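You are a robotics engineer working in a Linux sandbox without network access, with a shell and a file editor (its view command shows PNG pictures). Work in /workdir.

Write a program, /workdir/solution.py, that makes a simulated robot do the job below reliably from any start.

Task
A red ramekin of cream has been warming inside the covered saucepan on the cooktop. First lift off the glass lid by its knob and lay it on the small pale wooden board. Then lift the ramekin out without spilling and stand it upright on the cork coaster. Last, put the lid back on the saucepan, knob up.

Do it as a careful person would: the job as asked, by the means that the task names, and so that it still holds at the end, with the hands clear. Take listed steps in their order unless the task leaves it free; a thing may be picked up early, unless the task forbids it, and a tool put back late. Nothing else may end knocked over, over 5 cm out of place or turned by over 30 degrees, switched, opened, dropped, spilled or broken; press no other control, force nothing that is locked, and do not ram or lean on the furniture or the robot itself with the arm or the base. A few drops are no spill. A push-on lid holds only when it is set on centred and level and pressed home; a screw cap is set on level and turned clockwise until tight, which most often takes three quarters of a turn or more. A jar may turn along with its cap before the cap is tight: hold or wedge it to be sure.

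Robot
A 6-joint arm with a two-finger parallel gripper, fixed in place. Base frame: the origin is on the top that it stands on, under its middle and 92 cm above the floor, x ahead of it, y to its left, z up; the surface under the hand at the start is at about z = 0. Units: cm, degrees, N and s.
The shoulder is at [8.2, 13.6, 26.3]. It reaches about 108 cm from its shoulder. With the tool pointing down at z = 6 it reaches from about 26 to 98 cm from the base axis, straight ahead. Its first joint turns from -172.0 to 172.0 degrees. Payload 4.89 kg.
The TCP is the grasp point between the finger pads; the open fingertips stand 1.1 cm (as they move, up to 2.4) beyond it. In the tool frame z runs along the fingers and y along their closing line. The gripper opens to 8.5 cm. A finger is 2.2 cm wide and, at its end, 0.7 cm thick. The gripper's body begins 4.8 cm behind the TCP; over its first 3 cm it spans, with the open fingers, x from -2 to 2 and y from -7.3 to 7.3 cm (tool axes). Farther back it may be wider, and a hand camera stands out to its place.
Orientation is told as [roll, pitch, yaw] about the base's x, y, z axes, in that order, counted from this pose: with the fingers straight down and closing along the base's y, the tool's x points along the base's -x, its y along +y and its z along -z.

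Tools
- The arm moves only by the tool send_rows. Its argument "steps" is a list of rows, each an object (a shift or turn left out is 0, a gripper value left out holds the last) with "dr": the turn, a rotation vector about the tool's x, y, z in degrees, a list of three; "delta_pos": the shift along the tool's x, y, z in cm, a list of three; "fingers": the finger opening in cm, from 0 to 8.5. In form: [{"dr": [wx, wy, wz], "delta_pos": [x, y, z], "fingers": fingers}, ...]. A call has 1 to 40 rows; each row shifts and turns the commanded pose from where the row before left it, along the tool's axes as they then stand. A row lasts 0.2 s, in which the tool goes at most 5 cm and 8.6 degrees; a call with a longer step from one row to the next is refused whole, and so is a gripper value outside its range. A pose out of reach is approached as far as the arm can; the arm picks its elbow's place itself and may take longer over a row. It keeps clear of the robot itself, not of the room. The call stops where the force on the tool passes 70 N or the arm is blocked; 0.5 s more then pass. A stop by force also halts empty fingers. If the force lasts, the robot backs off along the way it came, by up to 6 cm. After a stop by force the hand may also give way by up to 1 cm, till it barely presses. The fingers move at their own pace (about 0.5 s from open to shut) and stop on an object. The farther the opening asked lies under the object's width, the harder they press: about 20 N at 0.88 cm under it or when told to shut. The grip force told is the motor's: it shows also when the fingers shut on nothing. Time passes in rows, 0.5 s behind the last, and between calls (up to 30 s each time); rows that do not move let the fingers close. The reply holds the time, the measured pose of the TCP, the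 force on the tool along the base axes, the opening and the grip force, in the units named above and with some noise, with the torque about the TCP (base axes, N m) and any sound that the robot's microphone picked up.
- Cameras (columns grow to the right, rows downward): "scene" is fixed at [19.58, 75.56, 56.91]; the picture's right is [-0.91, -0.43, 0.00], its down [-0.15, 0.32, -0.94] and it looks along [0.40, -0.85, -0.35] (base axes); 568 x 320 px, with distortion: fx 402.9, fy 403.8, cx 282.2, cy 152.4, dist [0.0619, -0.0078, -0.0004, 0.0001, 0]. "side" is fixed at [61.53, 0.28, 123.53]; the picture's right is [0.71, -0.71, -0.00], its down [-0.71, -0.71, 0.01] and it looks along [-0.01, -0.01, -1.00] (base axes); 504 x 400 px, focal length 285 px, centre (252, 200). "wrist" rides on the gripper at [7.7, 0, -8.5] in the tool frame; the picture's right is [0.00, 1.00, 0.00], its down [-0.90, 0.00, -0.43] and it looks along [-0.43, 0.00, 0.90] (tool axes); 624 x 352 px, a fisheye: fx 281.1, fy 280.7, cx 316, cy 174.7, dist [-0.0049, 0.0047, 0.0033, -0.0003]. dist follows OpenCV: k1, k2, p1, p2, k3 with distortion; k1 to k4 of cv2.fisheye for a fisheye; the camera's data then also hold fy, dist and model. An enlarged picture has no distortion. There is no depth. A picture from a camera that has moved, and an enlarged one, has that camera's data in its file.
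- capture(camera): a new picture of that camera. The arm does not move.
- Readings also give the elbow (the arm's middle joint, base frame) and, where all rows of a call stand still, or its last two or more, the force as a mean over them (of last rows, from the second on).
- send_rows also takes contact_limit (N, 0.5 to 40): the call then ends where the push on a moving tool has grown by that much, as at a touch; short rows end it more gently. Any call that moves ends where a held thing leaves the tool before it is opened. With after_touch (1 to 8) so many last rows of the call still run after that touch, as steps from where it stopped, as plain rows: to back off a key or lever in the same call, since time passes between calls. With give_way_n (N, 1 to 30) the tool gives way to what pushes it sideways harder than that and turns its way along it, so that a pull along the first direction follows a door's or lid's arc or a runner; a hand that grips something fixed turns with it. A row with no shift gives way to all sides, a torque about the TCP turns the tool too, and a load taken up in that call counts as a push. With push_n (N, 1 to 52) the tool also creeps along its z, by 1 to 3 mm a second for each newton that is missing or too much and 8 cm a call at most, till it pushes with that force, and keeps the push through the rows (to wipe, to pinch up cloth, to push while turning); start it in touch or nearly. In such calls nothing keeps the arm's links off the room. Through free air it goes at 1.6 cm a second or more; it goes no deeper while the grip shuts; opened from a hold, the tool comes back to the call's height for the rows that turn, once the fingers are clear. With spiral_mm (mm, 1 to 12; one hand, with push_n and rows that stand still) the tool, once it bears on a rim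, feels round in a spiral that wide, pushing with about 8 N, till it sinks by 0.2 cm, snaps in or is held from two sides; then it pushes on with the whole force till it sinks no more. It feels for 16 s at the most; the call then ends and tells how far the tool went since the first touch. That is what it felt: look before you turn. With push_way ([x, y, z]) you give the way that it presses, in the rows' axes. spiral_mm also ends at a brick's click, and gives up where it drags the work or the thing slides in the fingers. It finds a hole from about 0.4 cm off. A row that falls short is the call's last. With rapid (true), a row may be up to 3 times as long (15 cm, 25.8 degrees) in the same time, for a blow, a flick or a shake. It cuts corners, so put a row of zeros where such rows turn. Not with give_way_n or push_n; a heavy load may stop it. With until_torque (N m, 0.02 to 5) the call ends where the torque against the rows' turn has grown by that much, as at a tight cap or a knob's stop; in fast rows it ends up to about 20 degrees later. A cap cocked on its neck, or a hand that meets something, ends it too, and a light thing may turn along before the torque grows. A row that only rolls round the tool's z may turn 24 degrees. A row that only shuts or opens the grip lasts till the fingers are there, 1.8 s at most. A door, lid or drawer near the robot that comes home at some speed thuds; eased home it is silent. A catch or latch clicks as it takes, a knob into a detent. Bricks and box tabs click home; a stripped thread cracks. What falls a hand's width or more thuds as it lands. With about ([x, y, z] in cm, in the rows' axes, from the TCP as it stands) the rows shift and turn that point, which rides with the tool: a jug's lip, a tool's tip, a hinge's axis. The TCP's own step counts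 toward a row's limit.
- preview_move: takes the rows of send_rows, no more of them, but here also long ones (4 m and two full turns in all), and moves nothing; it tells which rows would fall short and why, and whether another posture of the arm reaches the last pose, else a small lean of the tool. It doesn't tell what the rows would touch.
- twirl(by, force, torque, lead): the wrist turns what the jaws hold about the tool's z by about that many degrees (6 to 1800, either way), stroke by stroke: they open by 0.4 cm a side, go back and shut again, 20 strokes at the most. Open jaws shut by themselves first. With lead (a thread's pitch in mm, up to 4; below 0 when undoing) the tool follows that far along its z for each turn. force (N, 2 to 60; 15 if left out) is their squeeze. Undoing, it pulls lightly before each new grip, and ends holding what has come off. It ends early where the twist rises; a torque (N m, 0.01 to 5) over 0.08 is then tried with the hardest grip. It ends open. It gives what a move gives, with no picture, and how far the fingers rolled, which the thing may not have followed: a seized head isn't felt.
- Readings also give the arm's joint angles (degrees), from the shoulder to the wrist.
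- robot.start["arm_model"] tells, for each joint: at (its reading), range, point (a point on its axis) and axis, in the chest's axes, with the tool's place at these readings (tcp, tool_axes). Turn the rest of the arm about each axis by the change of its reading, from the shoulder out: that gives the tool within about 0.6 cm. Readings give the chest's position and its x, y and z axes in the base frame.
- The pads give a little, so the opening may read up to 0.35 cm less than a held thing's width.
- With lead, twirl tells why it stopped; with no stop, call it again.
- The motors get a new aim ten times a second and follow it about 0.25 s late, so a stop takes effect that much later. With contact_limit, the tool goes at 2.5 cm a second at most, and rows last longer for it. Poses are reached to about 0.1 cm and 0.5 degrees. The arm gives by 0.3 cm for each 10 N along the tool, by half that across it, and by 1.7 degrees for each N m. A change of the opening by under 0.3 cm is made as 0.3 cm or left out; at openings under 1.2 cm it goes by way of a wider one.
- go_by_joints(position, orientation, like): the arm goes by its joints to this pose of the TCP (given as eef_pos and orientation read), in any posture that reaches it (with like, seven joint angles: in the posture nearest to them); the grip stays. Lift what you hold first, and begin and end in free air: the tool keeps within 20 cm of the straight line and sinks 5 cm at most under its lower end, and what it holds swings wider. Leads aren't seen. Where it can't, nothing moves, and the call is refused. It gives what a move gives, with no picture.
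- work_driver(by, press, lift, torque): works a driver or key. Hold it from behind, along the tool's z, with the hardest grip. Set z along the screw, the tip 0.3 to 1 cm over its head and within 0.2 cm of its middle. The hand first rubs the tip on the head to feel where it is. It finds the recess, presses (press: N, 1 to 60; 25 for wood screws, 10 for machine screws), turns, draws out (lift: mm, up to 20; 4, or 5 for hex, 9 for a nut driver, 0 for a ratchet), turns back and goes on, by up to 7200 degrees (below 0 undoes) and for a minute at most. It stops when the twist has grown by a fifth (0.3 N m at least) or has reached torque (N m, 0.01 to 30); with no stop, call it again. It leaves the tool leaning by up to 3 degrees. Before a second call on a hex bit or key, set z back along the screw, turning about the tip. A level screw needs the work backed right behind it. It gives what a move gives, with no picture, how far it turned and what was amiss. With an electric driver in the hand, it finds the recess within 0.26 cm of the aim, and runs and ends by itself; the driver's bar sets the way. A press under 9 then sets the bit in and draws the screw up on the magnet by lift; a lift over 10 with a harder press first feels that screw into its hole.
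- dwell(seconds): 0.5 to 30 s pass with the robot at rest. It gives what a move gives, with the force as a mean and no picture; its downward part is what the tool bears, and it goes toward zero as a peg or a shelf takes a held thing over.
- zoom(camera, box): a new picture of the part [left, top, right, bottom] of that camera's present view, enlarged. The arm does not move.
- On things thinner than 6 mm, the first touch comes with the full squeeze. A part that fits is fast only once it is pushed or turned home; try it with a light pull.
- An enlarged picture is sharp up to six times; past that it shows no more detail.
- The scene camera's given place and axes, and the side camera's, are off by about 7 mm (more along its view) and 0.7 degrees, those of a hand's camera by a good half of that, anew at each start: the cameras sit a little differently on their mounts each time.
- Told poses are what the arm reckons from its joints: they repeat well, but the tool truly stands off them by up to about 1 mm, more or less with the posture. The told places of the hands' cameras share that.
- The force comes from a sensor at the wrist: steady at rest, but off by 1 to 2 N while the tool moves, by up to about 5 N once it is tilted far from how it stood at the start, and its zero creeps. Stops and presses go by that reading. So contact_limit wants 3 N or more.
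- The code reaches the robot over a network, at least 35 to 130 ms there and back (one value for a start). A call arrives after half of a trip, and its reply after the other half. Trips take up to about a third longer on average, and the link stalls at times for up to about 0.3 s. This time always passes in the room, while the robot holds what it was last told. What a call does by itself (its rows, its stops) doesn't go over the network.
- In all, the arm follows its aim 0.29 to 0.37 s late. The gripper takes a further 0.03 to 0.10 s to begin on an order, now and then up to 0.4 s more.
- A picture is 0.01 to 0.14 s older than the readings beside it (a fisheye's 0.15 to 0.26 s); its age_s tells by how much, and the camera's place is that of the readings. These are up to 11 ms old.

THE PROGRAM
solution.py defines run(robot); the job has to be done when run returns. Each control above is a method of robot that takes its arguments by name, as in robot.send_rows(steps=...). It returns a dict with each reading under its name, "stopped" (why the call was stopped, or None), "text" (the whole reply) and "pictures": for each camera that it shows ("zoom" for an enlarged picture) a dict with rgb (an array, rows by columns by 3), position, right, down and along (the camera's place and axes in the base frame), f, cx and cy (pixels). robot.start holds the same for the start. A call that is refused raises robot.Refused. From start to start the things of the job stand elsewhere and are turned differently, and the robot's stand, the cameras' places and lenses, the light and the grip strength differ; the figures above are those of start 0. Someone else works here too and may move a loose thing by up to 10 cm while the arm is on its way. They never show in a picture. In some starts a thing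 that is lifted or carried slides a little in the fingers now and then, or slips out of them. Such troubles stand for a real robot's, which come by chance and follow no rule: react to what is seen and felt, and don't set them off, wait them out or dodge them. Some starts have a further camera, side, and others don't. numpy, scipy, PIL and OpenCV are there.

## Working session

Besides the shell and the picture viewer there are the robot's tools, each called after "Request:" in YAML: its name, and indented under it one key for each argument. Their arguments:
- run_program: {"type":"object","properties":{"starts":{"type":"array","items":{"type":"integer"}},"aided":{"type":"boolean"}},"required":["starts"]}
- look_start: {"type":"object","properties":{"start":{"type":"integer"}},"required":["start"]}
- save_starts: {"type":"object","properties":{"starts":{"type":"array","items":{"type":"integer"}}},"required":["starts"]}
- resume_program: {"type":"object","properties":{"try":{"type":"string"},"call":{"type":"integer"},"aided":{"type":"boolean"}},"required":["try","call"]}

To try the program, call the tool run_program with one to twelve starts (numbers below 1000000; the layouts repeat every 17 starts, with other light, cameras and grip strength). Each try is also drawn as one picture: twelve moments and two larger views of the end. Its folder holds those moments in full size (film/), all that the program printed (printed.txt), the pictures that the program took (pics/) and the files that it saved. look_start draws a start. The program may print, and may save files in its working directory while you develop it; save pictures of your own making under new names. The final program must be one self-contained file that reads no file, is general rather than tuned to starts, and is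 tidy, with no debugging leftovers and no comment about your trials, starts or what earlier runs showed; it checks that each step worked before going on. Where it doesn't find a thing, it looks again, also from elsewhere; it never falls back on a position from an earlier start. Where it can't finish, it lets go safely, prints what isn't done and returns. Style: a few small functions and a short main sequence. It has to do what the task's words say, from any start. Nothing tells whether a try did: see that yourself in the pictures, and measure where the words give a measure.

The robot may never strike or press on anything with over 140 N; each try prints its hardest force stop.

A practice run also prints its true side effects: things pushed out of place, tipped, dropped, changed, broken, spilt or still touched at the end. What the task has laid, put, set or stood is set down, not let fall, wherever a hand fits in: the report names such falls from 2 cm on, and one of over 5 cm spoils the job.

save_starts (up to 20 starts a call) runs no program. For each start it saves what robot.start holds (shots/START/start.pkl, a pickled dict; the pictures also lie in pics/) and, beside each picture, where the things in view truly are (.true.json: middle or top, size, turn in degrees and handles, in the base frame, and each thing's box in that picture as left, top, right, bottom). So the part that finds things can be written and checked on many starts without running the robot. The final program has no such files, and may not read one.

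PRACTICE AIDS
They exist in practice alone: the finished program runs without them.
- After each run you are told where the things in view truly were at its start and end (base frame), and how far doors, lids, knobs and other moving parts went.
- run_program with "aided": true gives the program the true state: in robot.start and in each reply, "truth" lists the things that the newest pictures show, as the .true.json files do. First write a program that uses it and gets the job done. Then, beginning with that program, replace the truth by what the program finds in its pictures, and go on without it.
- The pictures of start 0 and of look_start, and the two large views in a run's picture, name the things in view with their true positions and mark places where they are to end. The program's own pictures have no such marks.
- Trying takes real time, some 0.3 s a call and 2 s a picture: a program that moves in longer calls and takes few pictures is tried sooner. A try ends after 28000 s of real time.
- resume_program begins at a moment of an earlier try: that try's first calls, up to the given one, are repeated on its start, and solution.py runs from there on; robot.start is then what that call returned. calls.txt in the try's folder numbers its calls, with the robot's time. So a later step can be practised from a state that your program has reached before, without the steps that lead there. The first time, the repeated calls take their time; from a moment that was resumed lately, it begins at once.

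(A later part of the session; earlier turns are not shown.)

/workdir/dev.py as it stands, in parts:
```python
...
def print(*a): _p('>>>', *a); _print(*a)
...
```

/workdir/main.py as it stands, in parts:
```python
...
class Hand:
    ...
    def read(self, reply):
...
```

```bash
cd /workdir && wc main.py && diff main.py main_v8.py && echo same && sed -n 1,330p main.py
```

```text
  649  3490 28537 main.py
same
"""Lay the saucepan's lid on the board, stand the ramekin on the coaster, and put the lid back.

Things are found by their outlines in the wrist camera's pictures. Lengths are in cm, angles in degrees.
"""
from collections import namedtuple
from dataclasses import dataclass

import cv2
import numpy as np
from scipy.ndimage import map_coordinates
from scipy.optimize import minimize
from scipy.signal import fftconvolve
from scipy.spatial import cKDTree
from scipy.spatial.transform import Rotation

UP = np.array([0.0, 0.0, 1.0])
LEVEL = np.eye(3)
FINGERS_DOWN = np.diag([-1.0, 1.0, -1.0])
SHOULDER = np.array([6.0, 0.0, 26.3])
WRIST_TO_TCP, WRIST_REACH = 24.2, 90.3
KNUCKLES = np.array([[x, y, -4.0] for x in (-1.3, 1.3) for y in (-7.4, 7.4)])
CAMERA = np.array([7.7, 0.0, -8.5])
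HAND_CORNERS = np.array([[x, side * y] for x, y in ((-2, 7.4), (2, 7.4), (10.5, 2.5)) for side in (-1, 1)])
OPEN, SQUEEZE = 8.5, 1.3
CARRY_HEIGHT = 35.0
LOOKOUTS = [(50, -8), (78, 20), (36, -20), (64, 6), (76, 36), (48, 14)]
TRIES = 7

Pose = namedtuple('Pose', 'centre axes score', defaults=(LEVEL, 0.0))
Load = namedtuple('Load', 'thing pose_in_tool taken_at')


class Trouble(Exception):
    """The job cannot go on."""


class Setback(Trouble):
    """Something did not go as planned, and is worth another try."""


# ---- Geometry

def rot(vector):
    return Rotation.from_rotvec(vector, degrees=True).as_matrix()


def at(point, height):
    return np.array([point[0], point[1], height], float)


def apart(one, other):
    """Distance in plan view."""
    return np.linalg.norm(np.subtract(one, other)[..., :2], axis=-1)


def tilt(pose):
    """The rotation vector that takes a level thing to this pose's slant."""
    return np.degrees(np.cross(UP, pose.axes[:, 2]))


def circle(radius):
    angle = np.linspace(0, 2 * np.pi, 168, endpoint=False)
    normals = np.stack([np.cos(angle), np.sin(angle), 0 * angle], 1)
    return radius * normals, normals


def rectangles(length, width, corner, middles=(0.0,)):
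    points, normals = [], []
    for turn, out, side in ((0, length, width), (90, width, length), (180, length, width), (270, width, length)):
        axes = rot(turn * UP)
        for along in np.linspace(corner - side / 2, side / 2 - corner, int(3 * side) + 6):
            points += [axes @ [out / 2, along, 0] + [0, middle, 0] for middle in middles]
            normals += [axes[:, 0]] * len(middles)
    return np.array(points), np.array(normals)


def grid(pose, cells, step):
    ticks = np.arange(-cells, cells + 1) * step
    return pose.centre + ticks[:, None, None] * pose.axes[:, 0] + ticks[None, :, None] * pose.axes[:, 1]


# ---- The things and the job (colours are log(value + 20))

def plain_wood(colours):
    red, green, blue = np.moveaxis(colours, -1, 0)
    return (green > 4.3) * (red > green - 0.02) * (green > blue + 0.1) * (1 - np.abs(edge_field(colours, 0.7, 0.03)))


def red_glaze(colours):
    return colours[..., 0] > colours[..., 1] + 0.25


def black_knob(colours):
    return colours[..., 1] < 4.9


@dataclass(eq=False)
class Shape:
    name: str
    points: np.ndarray          # a flat outline ...
    normals: np.ndarray
    edges: tuple = ((0, 0),)    # ... along which edges run, so far outward and upward; the first two are searched for
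    heights: tuple = (0.0,)     # where the outline may lie above the worktop
    turns: tuple = (0,)
    slants: tuple = ()
    step: float = 0.2           # of the search
    faint: float = 0.03         # the contrast at which an edge counts half
    sure: float = 0.55          # the score from which it counts as found
    spread: tuple = (1, 1, 1, 10, 10, 0)    # how far a fit may shift and turn it
    look: object = None         # a colour test, made on the outline scaled by `face` and raised by `face_height`
    face: tuple = (1.0,)
    face_height: float = 0.0
    grip_height: float = 0.0    # of the TCP over the outline
    width: float = 0.0          # between the fingers
    hovers: tuple = ()          # heights over the grip at which to look again


INSIDE = tuple(np.linspace(0.3, 0.8, 8))
LID = Shape('lid', *circle(8.62), edges=((0.45, -0.27), (-0.37, 0.1), (-0.52, -0.45), (-6.57, 4.15)),
            heights=tuple(np.arange(1.2, 19, 1.5)), slants=(12, 24),
            look=black_knob, face=(0.05, 0.1), face_height=4.6, grip_height=4.55, width=4.1, hovers=(3.5,))
RAMEKIN = Shape('ramekin', *circle(3.91), edges=((-0.16, -0.08), (0.21, -0.08)), heights=tuple(np.arange(3.5, 13, 1.5)),
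                look=red_glaze, grip_height=-2.2, width=8.1, hovers=(11.0, 4.2))
PAN = Shape('saucepan', *circle(9.05), heights=(15.5,), spread=(1, 1, 0, 0, 0, 0))
COASTER = Shape('coaster', *circle(4.6), heights=(0.8,), faint=0.01, sure=0.48, spread=(1, 1, 0, 0, 0, 0),
                look=plain_wood, face=INSIDE)
BOARD = Shape('board', *rectangles(19.8, 11.8, 1.0), heights=(2.3,), turns=tuple(range(0, 180, 5)), step=0.4,
              spread=(1, 1, 0, 0, 0, 10), look=plain_wood, face=INSIDE)
PADS = Shape('finger pads', *rectangles(3.5, 0.55, 0.15, (-4.73, 4.73)), step=0.08,
             spread=(0.3, 0.3, 0.3, 0.7, 0.7, 0.7))
PADS_IN_TOOL = Pose(np.array([1.1, 0.0, -0.88]), rot([0, 89.3, 0]))
PAN_INSIDE = 8.15

# seat: the height of the thing's outline over the place's; play: how far off its middle it may be put
Step = namedtuple('Step', 'words thing place seat play')
STEPS = [Step('lay the lid on the board', LID, BOARD, 1.9, 2.8),
         Step('stand the ramekin on the coaster', RAMEKIN, COASTER, 4.2, 0.0),
         Step('put the lid back on the saucepan', LID, PAN, 0.5, 0.0)]


# ---- Seeing

class View:
    """A fisheye picture. `pads` is where this camera sees the finger pads, which corrects its told place."""

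    def __init__(self, picture, tcp, axes, pads):
        self.lens, self.tcp, self.axes, self.pads = picture, tcp, axes, pads
        self.image = cv2.GaussianBlur(np.log(picture['rgb'].astype(np.float32) + 20), (0, 0), 0.8)
        self.clear = np.pad(np.ones(np.subtract(self.image.shape[:2], 2), np.float32), 1)

    def pixels(self, points):
        lens = self.lens
        local = ((points - self.tcp) @ self.axes - PADS_IN_TOOL.centre) @ PADS_IN_TOOL.axes
        points = (local @ self.pads.axes.T + self.pads.centre) @ self.axes.T + self.tcp
        local = (points - lens['position']) @ np.array([lens['right'], lens['down'], lens['along']]).T
        across = np.linalg.norm(local[..., :2], axis=-1, keepdims=True) + 1e-9
        angle = np.arctan2(across, local[..., 2:])
        angle = angle * np.polyval([*lens['dist'][::-1], 1], angle ** 2)
        return local[..., :2] / across * angle * [lens['f'], lens['fy']] + [lens['cx'], lens['cy']]

    def sample(self, image, points):
        return cv2.remap(image, self.pixels(points).astype(np.float32), None, cv2.INTER_LINEAR,
                         borderMode=cv2.BORDER_REPLICATE)

    def colours(self, points):
        return self.sample(self.image, points)

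    def hide(self, line):
        cv2.polylines(self.clear, [self.pixels(line).round().astype(np.int32)], True, 0, 34)


def outline(shape, pose):
    return pose.centre + shape.points @ pose.axes.T


def edge_field(image, blur, faint):
    """Edges as complex numbers: the angle is twice their normal's, the length levels off at 1."""
    down, across = np.gradient(cv2.GaussianBlur(image, (0, 0), blur), axis=(0, 1))
    edges = ((down + 1j * across) ** 2).sum(-1)
    return edges / (np.abs(edges) + faint ** 2)


def match(view, shape, guess, reach):
    """The pose in the guess's plane at which edges and colours agree best with the shape."""
    size = int(np.linalg.norm(shape.points, axis=1).max() / shape.step) + 4
    places = grid(guess, int(reach / shape.step) + size, shape.step)
    edges = edge_field(view.colours(places), 0.7, shape.faint) * view.sample(view.clear, places)
    look = shape.look and shape.look(view.colours(places + shape.face_height * guess.axes[:, 2])).astype(np.float32)
    centres = places[size:-size, size:-size]

    def mean_over(image, points, weights):
        kernel = np.zeros((2 * size + 1, 2 * size + 1), image.dtype)
        cells = size - np.round(points / shape.step).astype(int)
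        np.add.at(kernel, (cells[..., 0], cells[..., 1]), weights)
        return fftconvolve(image, kernel, 'valid').real / cells[..., 0].size

    def best(turn):
        points, normals = shape.points @ turn.T, shape.normals @ turn.T
        lines = np.array([points + outward * normals for outward, _ in shape.edges[:2]])
        scores = mean_over(edges, lines, (normals[:, 0] - 1j * normals[:, 1]) ** 2)
        if shape.look:
            scores *= mean_over(look, np.multiply.outer(shape.face, points), 1)
        scores[np.linalg.norm(centres - guess.centre, axis=-1) > reach] = 0
        return Pose(centres.reshape(-1, 3)[scores.argmax()], guess.axes @ turn, scores.max())

    return max((best(rot(turn * UP)) for turn in shape.turns), key=lambda pose: pose.score)


def refine(view, shape, guess):
    """Shift and turn the shape until its edges lie on the picture's. Returns the misfit and the pose.

    An edge that the picture lacks lowers the score: without its knob, the lid looks much like the open saucepan.
    """
    free = np.diag(shape.spread)[np.flatnonzero(shape.spread)]
    lines = np.array([shape.points + outward * shape.normals + upward * UP for outward, upward in shape.edges])
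    strokes = np.array([lines, lines + 0.01 * np.cross(UP, shape.normals)]).reshape(2, -1, 3)

    def changed(change):
        shift, turn = np.split(change @ free, 2)
        return Pose(guess.centre + shift, rot(turn) @ guess.axes, guess.score)

    def support(change, edges):
        pose = changed(change)
        starts, ends = view.pixels(pose.centre + strokes @ pose.axes.T)
        along = (ends - starts) @ [-1j, 1]
        crossing = map_coordinates(edges, starts.T[::-1], order=1) * (along / np.abs(along)) ** 2
        return -crossing.real.reshape(len(lines), -1).mean(1)

    def misfit(change, edges):
        return 0.02 * change @ change - support(change, edges).mean()

    change = np.zeros(len(free))
    for blur, size in ((1.3, 0.3), (0.1, 0.1)):
        simplex = change + size * np.vstack([np.eye(len(free)), np.full(len(free), -0.5)])
        edges = edge_field(view.image, blur, 0.1) * view.clear
        change = minimize(misfit, change, (edges,), 'Nelder-Mead',
                          options={'initial_simplex': simplex, 'xatol': 0.01, 'fatol': 0.001}).x
    weakest = support(change, edge_field(view.image, 0.7, shape.faint)).min()
    return misfit(change, edges), changed(change)._replace(score=min(guess.score, weakest + 0.3))


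def fit(view, shape, guess, reach, rises=(0.0,), slants=()):
    """The shape's likeliest pose within reach of the guess, searched in planes that far above it.

    If it matches poorly there, it is also tried at the given slants, as it may lie after a fall.
    """
    def ranked(planes, within):
        return sorted((match(view, shape, plane, within) for plane in planes), key=lambda pose: -pose.score)[:3]

    matches = ranked((Pose(guess.centre + rise * guess.axes[:, 2], guess.axes) for rise in rises), reach)
    if matches[0].score < 0.75:
        matches += ranked((Pose(matches[0].centre + rise * UP, rot(turn * UP) @ rot([slant, 0, 0]))
                           for slant in slants for turn in range(0, 360, 30) for rise in (-1, 0, 1, 2)), 4)
    likely = [pose for pose in matches if pose.score >= max(other.score for other in matches) - 0.2]
    return min((refine(view, shape, pose) for pose in likely), key=lambda result: result[0])[1]


def appliances(view, around, cork):
    """The points near a place that are dark, or far less red than the cork, and so are not bare worktop."""
    places = grid(Pose(at(around, 3.0)), 45, 0.4)
    red, green, _ = np.moveaxis(view.colours(places), -1, 0)
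    covered = (red < 4.6) | (red - green < cork[0] - cork[1] - 0.18)
    covered &= (view.sample(view.clear, places) > 0.5) & (apart(places, around) < 18)
    return places[cv2.morphologyEx(covered.astype(np.uint8), cv2.MORPH_OPEN, np.ones((3, 3), np.uint8)) > 0]


# ---- Moving

def attitude(yaw, lean):
    """Tool axes with the fingers leaning out towards the yaw and the camera on the opposite side."""
    return rot(yaw * UP) @ rot([0, -lean, 0]) @ FINGERS_DOWN


def bearing(point):
    return np.degrees(np.arctan2(point[1] - SHOULDER[1], point[0] - SHOULDER[0]))


def overreach(tcp, axes):
    return max(0.0, np.linalg.norm(tcp - WRIST_TO_TCP * axes[:, 2] - SHOULDER) - WRIST_REACH)


def within_reach(tcp, axes):
    return tcp - 1.07 * overreach(tcp, axes) * rot(bearing(tcp) * UP)[:, 0]


def lean_for(tcp):
    """The least lean with which the arm reaches a little above this point."""
    return next((lean for lean in range(15) if not overreach(tcp + 4 * UP, attitude(bearing(tcp), lean))), 15)


def leaned_out(tcp, axes):
    """These axes, leaning out further if the arm could not get to the point otherwise."""
    options = (rot(-lean * rot(bearing(tcp) * UP)[:, 1]) @ axes for lean in range(15))
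    return next((option for option in options if not overreach(tcp, option)), axes)


class Hand:
    """The gripper with its camera, what it holds and what it has seen."""

    def __init__(self, robot):
        self.robot, self.pads, self.load = robot, PADS_IN_TOOL, None
        self.seen, self.obstacles = {}, np.empty((0, 3))
        self.read(robot.start)

    def read(self, reply):
        self.reply, self.tcp = reply, np.array(reply['eef_pos'], float)
        self.axes = Rotation.from_euler('xyz', reply['orientation'], degrees=True).as_matrix() @ FINGERS_DOWN
        slipped = 'left the tool' in str(reply['stopped'])
        if self.load and (slipped or reply['gripper_width'] < self.load.thing.width - 0.7 * SQUEEZE):
            thing = self.load.thing
            self.seen[thing] = Pose(self.tcp)
            self.grip(OPEN)
            raise Setback(f'the {thing.name} slipped out of the fingers')

    def in_base(self, pose):
        return Pose(self.tcp + self.axes @ pose.centre, self.axes @ pose.axes, pose.score)

    def in_tool(self, pose):
        return Pose((pose.centre - self.tcp) @ self.axes, self.axes.T @ pose.axes, pose.score)

    def grip(self, opening):
        self.load = None
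        self.read(self.robot.send_rows(steps=[{'fingers': opening}]))

    def move(self, tcp, axes=None, pace=3.0, touch=None):
        """Go straight, easing in and out. With `touch` (N), stop at a touch and tell whether there was one."""
        shift = (tcp - self.tcp) @ self.axes
        turn = np.zeros(3) if axes is None else Rotation.from_matrix(self.axes.T @ axes).as_rotvec(degrees=True)
        count = np.clip(np.ceil(1.5 * max(np.linalg.norm(shift) / pace, np.linalg.norm(turn) / 6)), 2, 39)
        time = np.linspace(0, 1, int(count) + 1)
```

```bash
cd /workdir && sed -n 330,650p main.py
```

```text
        time = np.linspace(0, 1, int(count) + 1)
        way = time ** 2 * (3 - 2 * time)
        rows = [{'delta_pos': (part * shift @ rot(done * turn)).tolist(), 'dr': (part * turn).tolist()}
                for done, part in zip(way, np.diff(way))]
        self.read(self.robot.send_rows(steps=rows + [{}], **({'contact_limit': touch} if touch else {})))
        if self.reply['stopped'] and not touch:
            raise Trouble(f"the arm was {self.reply['stopped']}")
        return bool(self.reply['stopped'])

    def mark_no_room(self):
        """Remember that something is in the way of the hand as it now stands, so that it comes turned next time."""
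        self.obstacles = np.vstack([self.obstacles, self.tcp + HAND_CORNERS @ self.axes[:, :2].T])

    def lower(self, tcp, axes):
        """Go down through what should be free air."""
        if self.move(within_reach(tcp, axes), axes, pace=1.0, touch=10):
            self.mark_no_room()
            raise Setback('the hand touched something on its way down')

    def rise(self):
        """Go up to the carrying height, at first slowly and straight."""
        if self.tcp[2] < CARRY_HEIGHT - 4:
            self.move(within_reach(self.tcp + 4 * UP, self.axes), pace=1.0)
            self.move(within_reach(at(self.tcp, CARRY_HEIGHT), self.axes))

    def levelled(self, yaw):
        """The tool axes at this yaw in which the load hangs level."""
        axes = rot(-tilt(self.in_base(self.load.pose_in_tool))) @ self.axes
        return rot((yaw - np.degrees(np.arctan2(-axes[0, 1], axes[1, 1]))) * UP) @ axes

    def go_over(self, point):
        """Go to where the camera looks down on a point, through a held lid or past a held ramekin."""
        self.rise()
        point = at(point, CARRY_HEIGHT)
        yaw = roomy_yaw(self, point)
        axes = self.levelled(yaw) if self.load else attitude(yaw, 0)
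        beyond = 2.0 if self.load and self.load.thing is RAMEKIN else -3.5
        self.move(within_reach(point + beyond * rot(yaw * UP)[:, 0], axes), axes)

    def look(self):
        """Take a picture, and measure in it how the load sits in the fingers: much as before, or else far lower."""
        view = View(self.robot.capture(camera='wrist')['pictures']['wrist'], self.tcp, self.axes, self.pads)
        if self.load:
            thing = self.load.thing
            for rises in (np.arange(-1.6, 0.9, 0.4), np.arange(-3.2, -1.5, 0.4)):
                pose = fit(view, thing, self.in_base(self.load.pose_in_tool), 1.5, rises)
                if pose.score > 0.4:
                    self.load = self.load._replace(pose_in_tool=self.in_tool(pose))
                    break
            view.hide(outline(thing, self.in_base(self.load.pose_in_tool)))
        return view


# ---- Choosing where and how

def shortfall(points, obstacles, margin):
    """By how much each point lacks this margin to the nearest obstacle."""
    return np.maximum(0, margin - cKDTree(obstacles[:, :2]).query(points[..., :2])[0])


def roomy_yaw(hand, point):
    """The yaw that keeps the knuckles and the camera away from the appliances at a point."""
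    def cost(turn):
        corners = point + HAND_CORNERS @ attitude(bearing(point) + turn, 0)[:, :2].T
        return (shortfall(corners, hand.obstacles, 5.0) ** 2).sum() + (turn / 40) ** 2

    return bearing(point) + min(range(-70, 71, 5), key=cost)


def roomy_spot(hand, step):
    """Where on its place the thing goes: in the middle, unless it needs room from its neighbours."""
    middle = hand.seen[step.place].centre + step.seat * UP
    spots = grid(Pose(middle), 14, 0.2).reshape(-1, 3)
    spots = spots[apart(spots, middle) <= step.play + 0.01]
    obstacles = np.vstack([hand.obstacles, hand.seen[COASTER].centre + circle(6.0)[0]])
    return spots[np.argmin(shortfall(spots, obstacles, 9.8) + 0.1 * apart(spots, middle))]


def lined_up(hand, tcp, axes, slant):
    """The tool axes turned to suit a thing that lies at a slant, as far as there is room for the wrist."""
    for turn in (slant, slant / 2):
        if np.linalg.norm(turn) > 5 and not shortfall(tcp - 18 * rot(turn) @ axes[:, 2], hand.obstacles, 4.0):
            return rot(turn) @ axes
    return axes


def grip_pose(hand, thing, lean):
    """The pose of the TCP for taking a thing. In the saucepan, knuckles and camera have to clear the wall."""
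    pose, pan = hand.seen[thing], hand.seen[PAN].centre
    aim = pose.centre + thing.grip_height * pose.axes[:, 2]
    if aim[2] > pan[2] or apart(aim, pan) > PAN_INSIDE:
        return Pose(aim, leaned_out(aim, lined_up(hand, aim, attitude(roomy_yaw(hand, aim), lean), tilt(pose))))
    aim[2] = max(aim[2], pan[2] + 1.3 - (attitude(0, lean) @ CAMERA)[2])

    def option(turn, aside):
        axes = attitude(bearing(aim) + turn, lean)
        sideways = axes[:, 0] * [1, 1, 0]
        tcp = aim + np.clip((pan - aim + 4 * axes[:, 2]) @ sideways, -aside, aside) * sideways
        tight = max(0, apart(tcp + KNUCKLES @ axes.T, pan).max() - PAN_INSIDE + 0.3)
        return Pose(tcp, axes, tight + 0.5 * overreach(tcp + 2 * UP, axes) + abs(turn) / 600 + aside / 8)

    options = (option(turn, aside) for turn in range(-90, 91, 3) for aside in np.arange(0.4, 3.3, 0.2))
    return min(options, key=lambda pose: pose.score)


# ---- The work

def sight(hand, view, shape, near, reach):
    """Search a picture for a thing, and remember where it is."""
    pose = fit(view, shape, Pose(at(near, 0)), reach, shape.heights, shape.slants)
    if pose.score < shape.sure:
        return None
    hand.seen[shape] = pose
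    return pose


def locate(hand, shape):
    """Find a thing from right above it: where it was last seen, or else from one lookout after another."""
    for lookout in [None] + LOOKOUTS:
        guess = hand.seen.get(shape)
        if lookout:
            hand.go_over(lookout)
            guess = sight(hand, hand.look(), shape, lookout, 25)
        for _ in range(3):
            if guess is None:
                break
            hand.go_over(guess.centre)
            view = hand.look()
            found = sight(hand, view, shape, guess.centre, 12)
            if found and apart(found.centre, guess.centre) < 3:
                return view
            guess = found
    raise Setback(f'the {shape.name} was not found')


def measure(hand, shape):
    """Measure from nearby a thing that has been located."""
    pose = fit(hand.look(), shape, hand.seen[shape], 2.5, np.arange(-1.8, 0.7, 0.6), shape.slants)
    if pose.score < shape.sure or apart(pose.centre, hand.seen[shape].centre) > 2:
        raise Setback(f'the {shape.name} is not where it was')
    hand.seen[shape] = pose
    return pose


def still_there(hand, view, place, share):
    """Whether, in the poor view past a load, a place matches where it was by this share of the best match around."""
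    here, around = (match(view, place, hand.seen[place], reach).score for reach in (1.2, 12))
    return here > max(0.2, share * around)


def follow(hand, place):
    """Carry the load over a place, and after it if it has been moved."""
    for _ in range(3):
        near = hand.seen[place].centre
        hand.go_over(near)
        view = hand.look()
        if not (sight(hand, view, place, near, 12) or still_there(hand, view, place, 0.75)):
            break
        if apart(hand.seen[place].centre, near) < 3:
            return
    raise Setback(f'the {place.name} is not where it was')


def survey(hand):
    """Find out how the camera sits, where the things are and what stands near them."""
    hand.grip(OPEN)
    for lookout in LOOKOUTS:
        hand.go_over(lookout)
        pads = fit(hand.look(), PADS, hand.in_base(PADS_IN_TOOL), 2.5, np.arange(-1.2, 1.3, 0.15))
        if pads.score > PADS.sure:
            break
    else:
        raise Trouble('the camera does not show the fingers')
    hand.pads = hand.in_tool(pads)
    views = {place: locate(hand, place) for place in (COASTER, BOARD)}
    cork = np.median(views[COASTER].colours(grid(hand.seen[COASTER], 5, 0.4)), axis=(0, 1))
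    hand.obstacles = np.vstack([appliances(view, hand.seen[place].centre, cork) for place, view in views.items()])
    locate(hand, LID)
    hand.seen[PAN] = hand.seen[RAMEKIN] = hand.seen[LID]


def draw_inward(hand):
    """Slide the ramekin away from the saucepan's wall, where the fingers could not get to its middle."""
    way = at(hand.seen[PAN].centre - hand.seen[RAMEKIN].centre, 0)
    hand.move(hand.tcp + way * min(1, 2.4 / np.linalg.norm(way)), pace=0.3, touch=8)
    hand.grip(OPEN)


def pick(hand, step):
    """Take the step's thing, leaning as much as the farther of its two places needs."""
    thing = step.thing
    view = locate(hand, thing)
    if thing is RAMEKIN:
        sight(hand, view, PAN, hand.seen[PAN].centre, 12)
    ends = hand.seen[thing].centre, at(hand.seen[step.place].centre, step.place.heights[0] + step.seat)
    lean = max(lean_for(end + thing.grip_height * UP) for end in ends)
    for hover in thing.hovers:
        tcp, axes, _ = grip_pose(hand, thing, lean)
        hand.lower(tcp + hover * UP, axes)
        pose = measure(hand, thing)
    tcp, axes, _ = grip_pose(hand, thing, lean)
    hand.lower(tcp + thing.hovers[-1] * UP, axes)
    if hand.move(tcp, pace=0.5, touch=5) and hand.tcp[2] > tcp[2] + 0.4:
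        raise Setback(f'the fingers touched something on their way round the {thing.name}')
    hand.grip(thing.width - SQUEEZE)
    if apart(tcp, pose.centre + thing.grip_height * pose.axes[:, 2]) > 0.7:
        draw_inward(hand)
        raise Setback(f'the {thing.name} stood too near the wall')
    if abs(hand.reply['gripper_width'] - thing.width) > 0.6:
        hand.grip(OPEN)
        raise Setback(f'the fingers did not close on the {thing.name}')
    hand.load = Load(thing, hand.in_tool(pose), Pose(hand.tcp, hand.axes))


def lift(hand):
    """Lift the load off, and put it back if it has slid towards the fingertips."""
    thing, as_taken, taken_at = hand.load
    hand.move(taken_at.centre + 4 * UP, pace=1.0)
    hand.look()
    if hand.load.pose_in_tool.centre[2] > as_taken.centre[2] + 1.3:
        hand.move(taken_at.centre, pace=0.4, touch=3.5)
        hand.grip(OPEN)
        raise Setback(f'the {thing.name} slid in the fingers')


def put_pose(hand, step):
    """The pose of the TCP at which the load rests on its place, as level as the arm's reach allows."""
    spot = roomy_spot(hand, step)
    axes = leaned_out(spot + step.thing.grip_height * UP, hand.levelled(roomy_yaw(hand, spot)))
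    return Pose(spot - axes @ hand.load.pose_in_tool.centre, axes)


def set_down(hand, step):
    """Lower the load until it rests on its place, which is sooner if it has slid in the fingers, and let go."""
    tcp, axes, _ = put_pose(hand, step)
    hand.lower(tcp + 3.5 * UP, axes)
    touched = hand.move(tcp - 1.5 * UP, pace=0.4, touch=3.5)
    hand.look()
    pose = hand.in_base(hand.load.pose_in_tool)
    if not touched or pose.centre[2] > hand.seen[step.place].centre[2] + step.seat + 1.5:
        hand.mark_no_room()
        raise Setback(f'the {step.thing.name} did not come to rest at the right height')
    hand.seen[step.thing] = pose
    hand.grip(OPEN)


def put(hand, step):
    """Bring the load to its place and set it down. If the place seems gone on the way down, look again from above."""
    for _ in range(2):
        follow(hand, step.place)
        tcp, axes, _ = put_pose(hand, step)
        hand.lower(at(tcp, max(22, tcp[2] + 6)), axes)
        if still_there(hand, hand.look(), step.place, 0.95):
            break
    set_down(hand, step)


def put_back(hand):
    """Return the load to where it was taken from."""
    tcp, axes, _ = hand.load.taken_at
    hand.go_over(tcp)
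    hand.move(within_reach(tcp + 10 * UP, axes), axes)
    if not hand.move(tcp + 2.5 * UP, pace=0.5, touch=5):
        hand.move(tcp - UP, pace=0.4, touch=3.5)
    hand.grip(OPEN)


def check(hand, step):
    """See that the thing rests level on its place."""
    hand.move(hand.tcp + 4.5 * UP, pace=1.0)
    pose = measure(hand, step.thing)
    hand.go_over(pose.centre)
    view = hand.look()
    view.hide(outline(step.thing, pose))
    sight(hand, view, step.place, pose.centre, 12)
    miss = pose.centre - hand.seen[step.place].centre - step.seat * UP
    if apart(miss, 0) > step.play + 1.3 or abs(miss[2]) > 0.4 or np.linalg.norm(tilt(pose)) > 3:
        raise Setback(f'the {step.thing.name} does not rest well on the {step.place.name}')


def carry_out(hand, step):
    """Do a step. After a setback with a load in hand, put it back and look for its place with a clear view."""
    for _ in range(TRIES):
        try:
            if hand.load:
                put_back(hand)
                locate(hand, step.place)
            pick(hand, step)
            lift(hand)
            put(hand, step)
            check(hand, step)
            return
        except Setback as setback:
            print(f'Setback: {setback}.')
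    raise Trouble(f'{TRIES} tries were not enough')


def withdraw(hand):
    """Put back what is still held, and take the hand clear."""
    try:
        if hand.load:
            put_back(hand)
    except Setback as setback:
        print(f'Setback: {setback}.')
    hand.go_over(LOOKOUTS[0])


def run(robot):
    hand, to_do = Hand(robot), list(STEPS)
    try:
        survey(hand)
        while to_do:
            carry_out(hand, to_do[0])
            print(f'Done: {to_do.pop(0).words}.')
    except (Trouble, robot.Refused) as trouble:
        print(f"Stopped: {trouble}. Not done: {'; '.join(step.words for step in to_do)}.")
    try:
        withdraw(hand)
    except (Trouble, robot.Refused) as trouble:
        print(f'While withdrawing: {trouble}.')
```

```bash
cd /workdir && awk 'length>120{print FILENAME": "FNR}' main.py; python -m pyflakes main.py 2>&1 | head; python - <<'E'
import ast,re
s=open('main.py').read()
t=ast.parse(s)
names=set()
for n in t.body:
    if isinstance(n,ast.Assign):
        for tg in n.targets:
            for x in ast.walk(tg):
                if isinstance(x,ast.Name): names.add(x.id)
    elif isinstance(n,(ast.FunctionDef,ast.ClassDef)):
        names.add(n.name)
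        if isinstance(n,ast.ClassDef):
            for m in n.body:
                if isinstance(m,ast.FunctionDef): names.add(m.name)
    elif isinstance(n,(ast.Import,ast.ImportFrom)):
        for a in n.names: names.add(a.asname or a.name)
for nm in sorted(names):
    c=len(re.findall(r'\b'+nm+r'\b',s))
    if c<2: print('unused',nm)
E
ls runs | tail -20
```

```text
python3.13: No module named pyflakes
035_start470001
036_start3517
037_start3517
038_start3517
039_start3517
040_start3517
041_start3517
042_start15
043_start204
043_start205
043_start206
043_start207
043_start208
043_start209
043_start210
043_start211
043_start212
043_start213
043_start214
043_start219
```

```bash
cd /workdir && cp main.py solution.py && python -c "import solution; print('ok')" && md5sum main.py solution.py
```

```text
ok
47dead8e86962415ad12726668289997  main.py
47dead8e86962415ad12726668289997  solution.py
```

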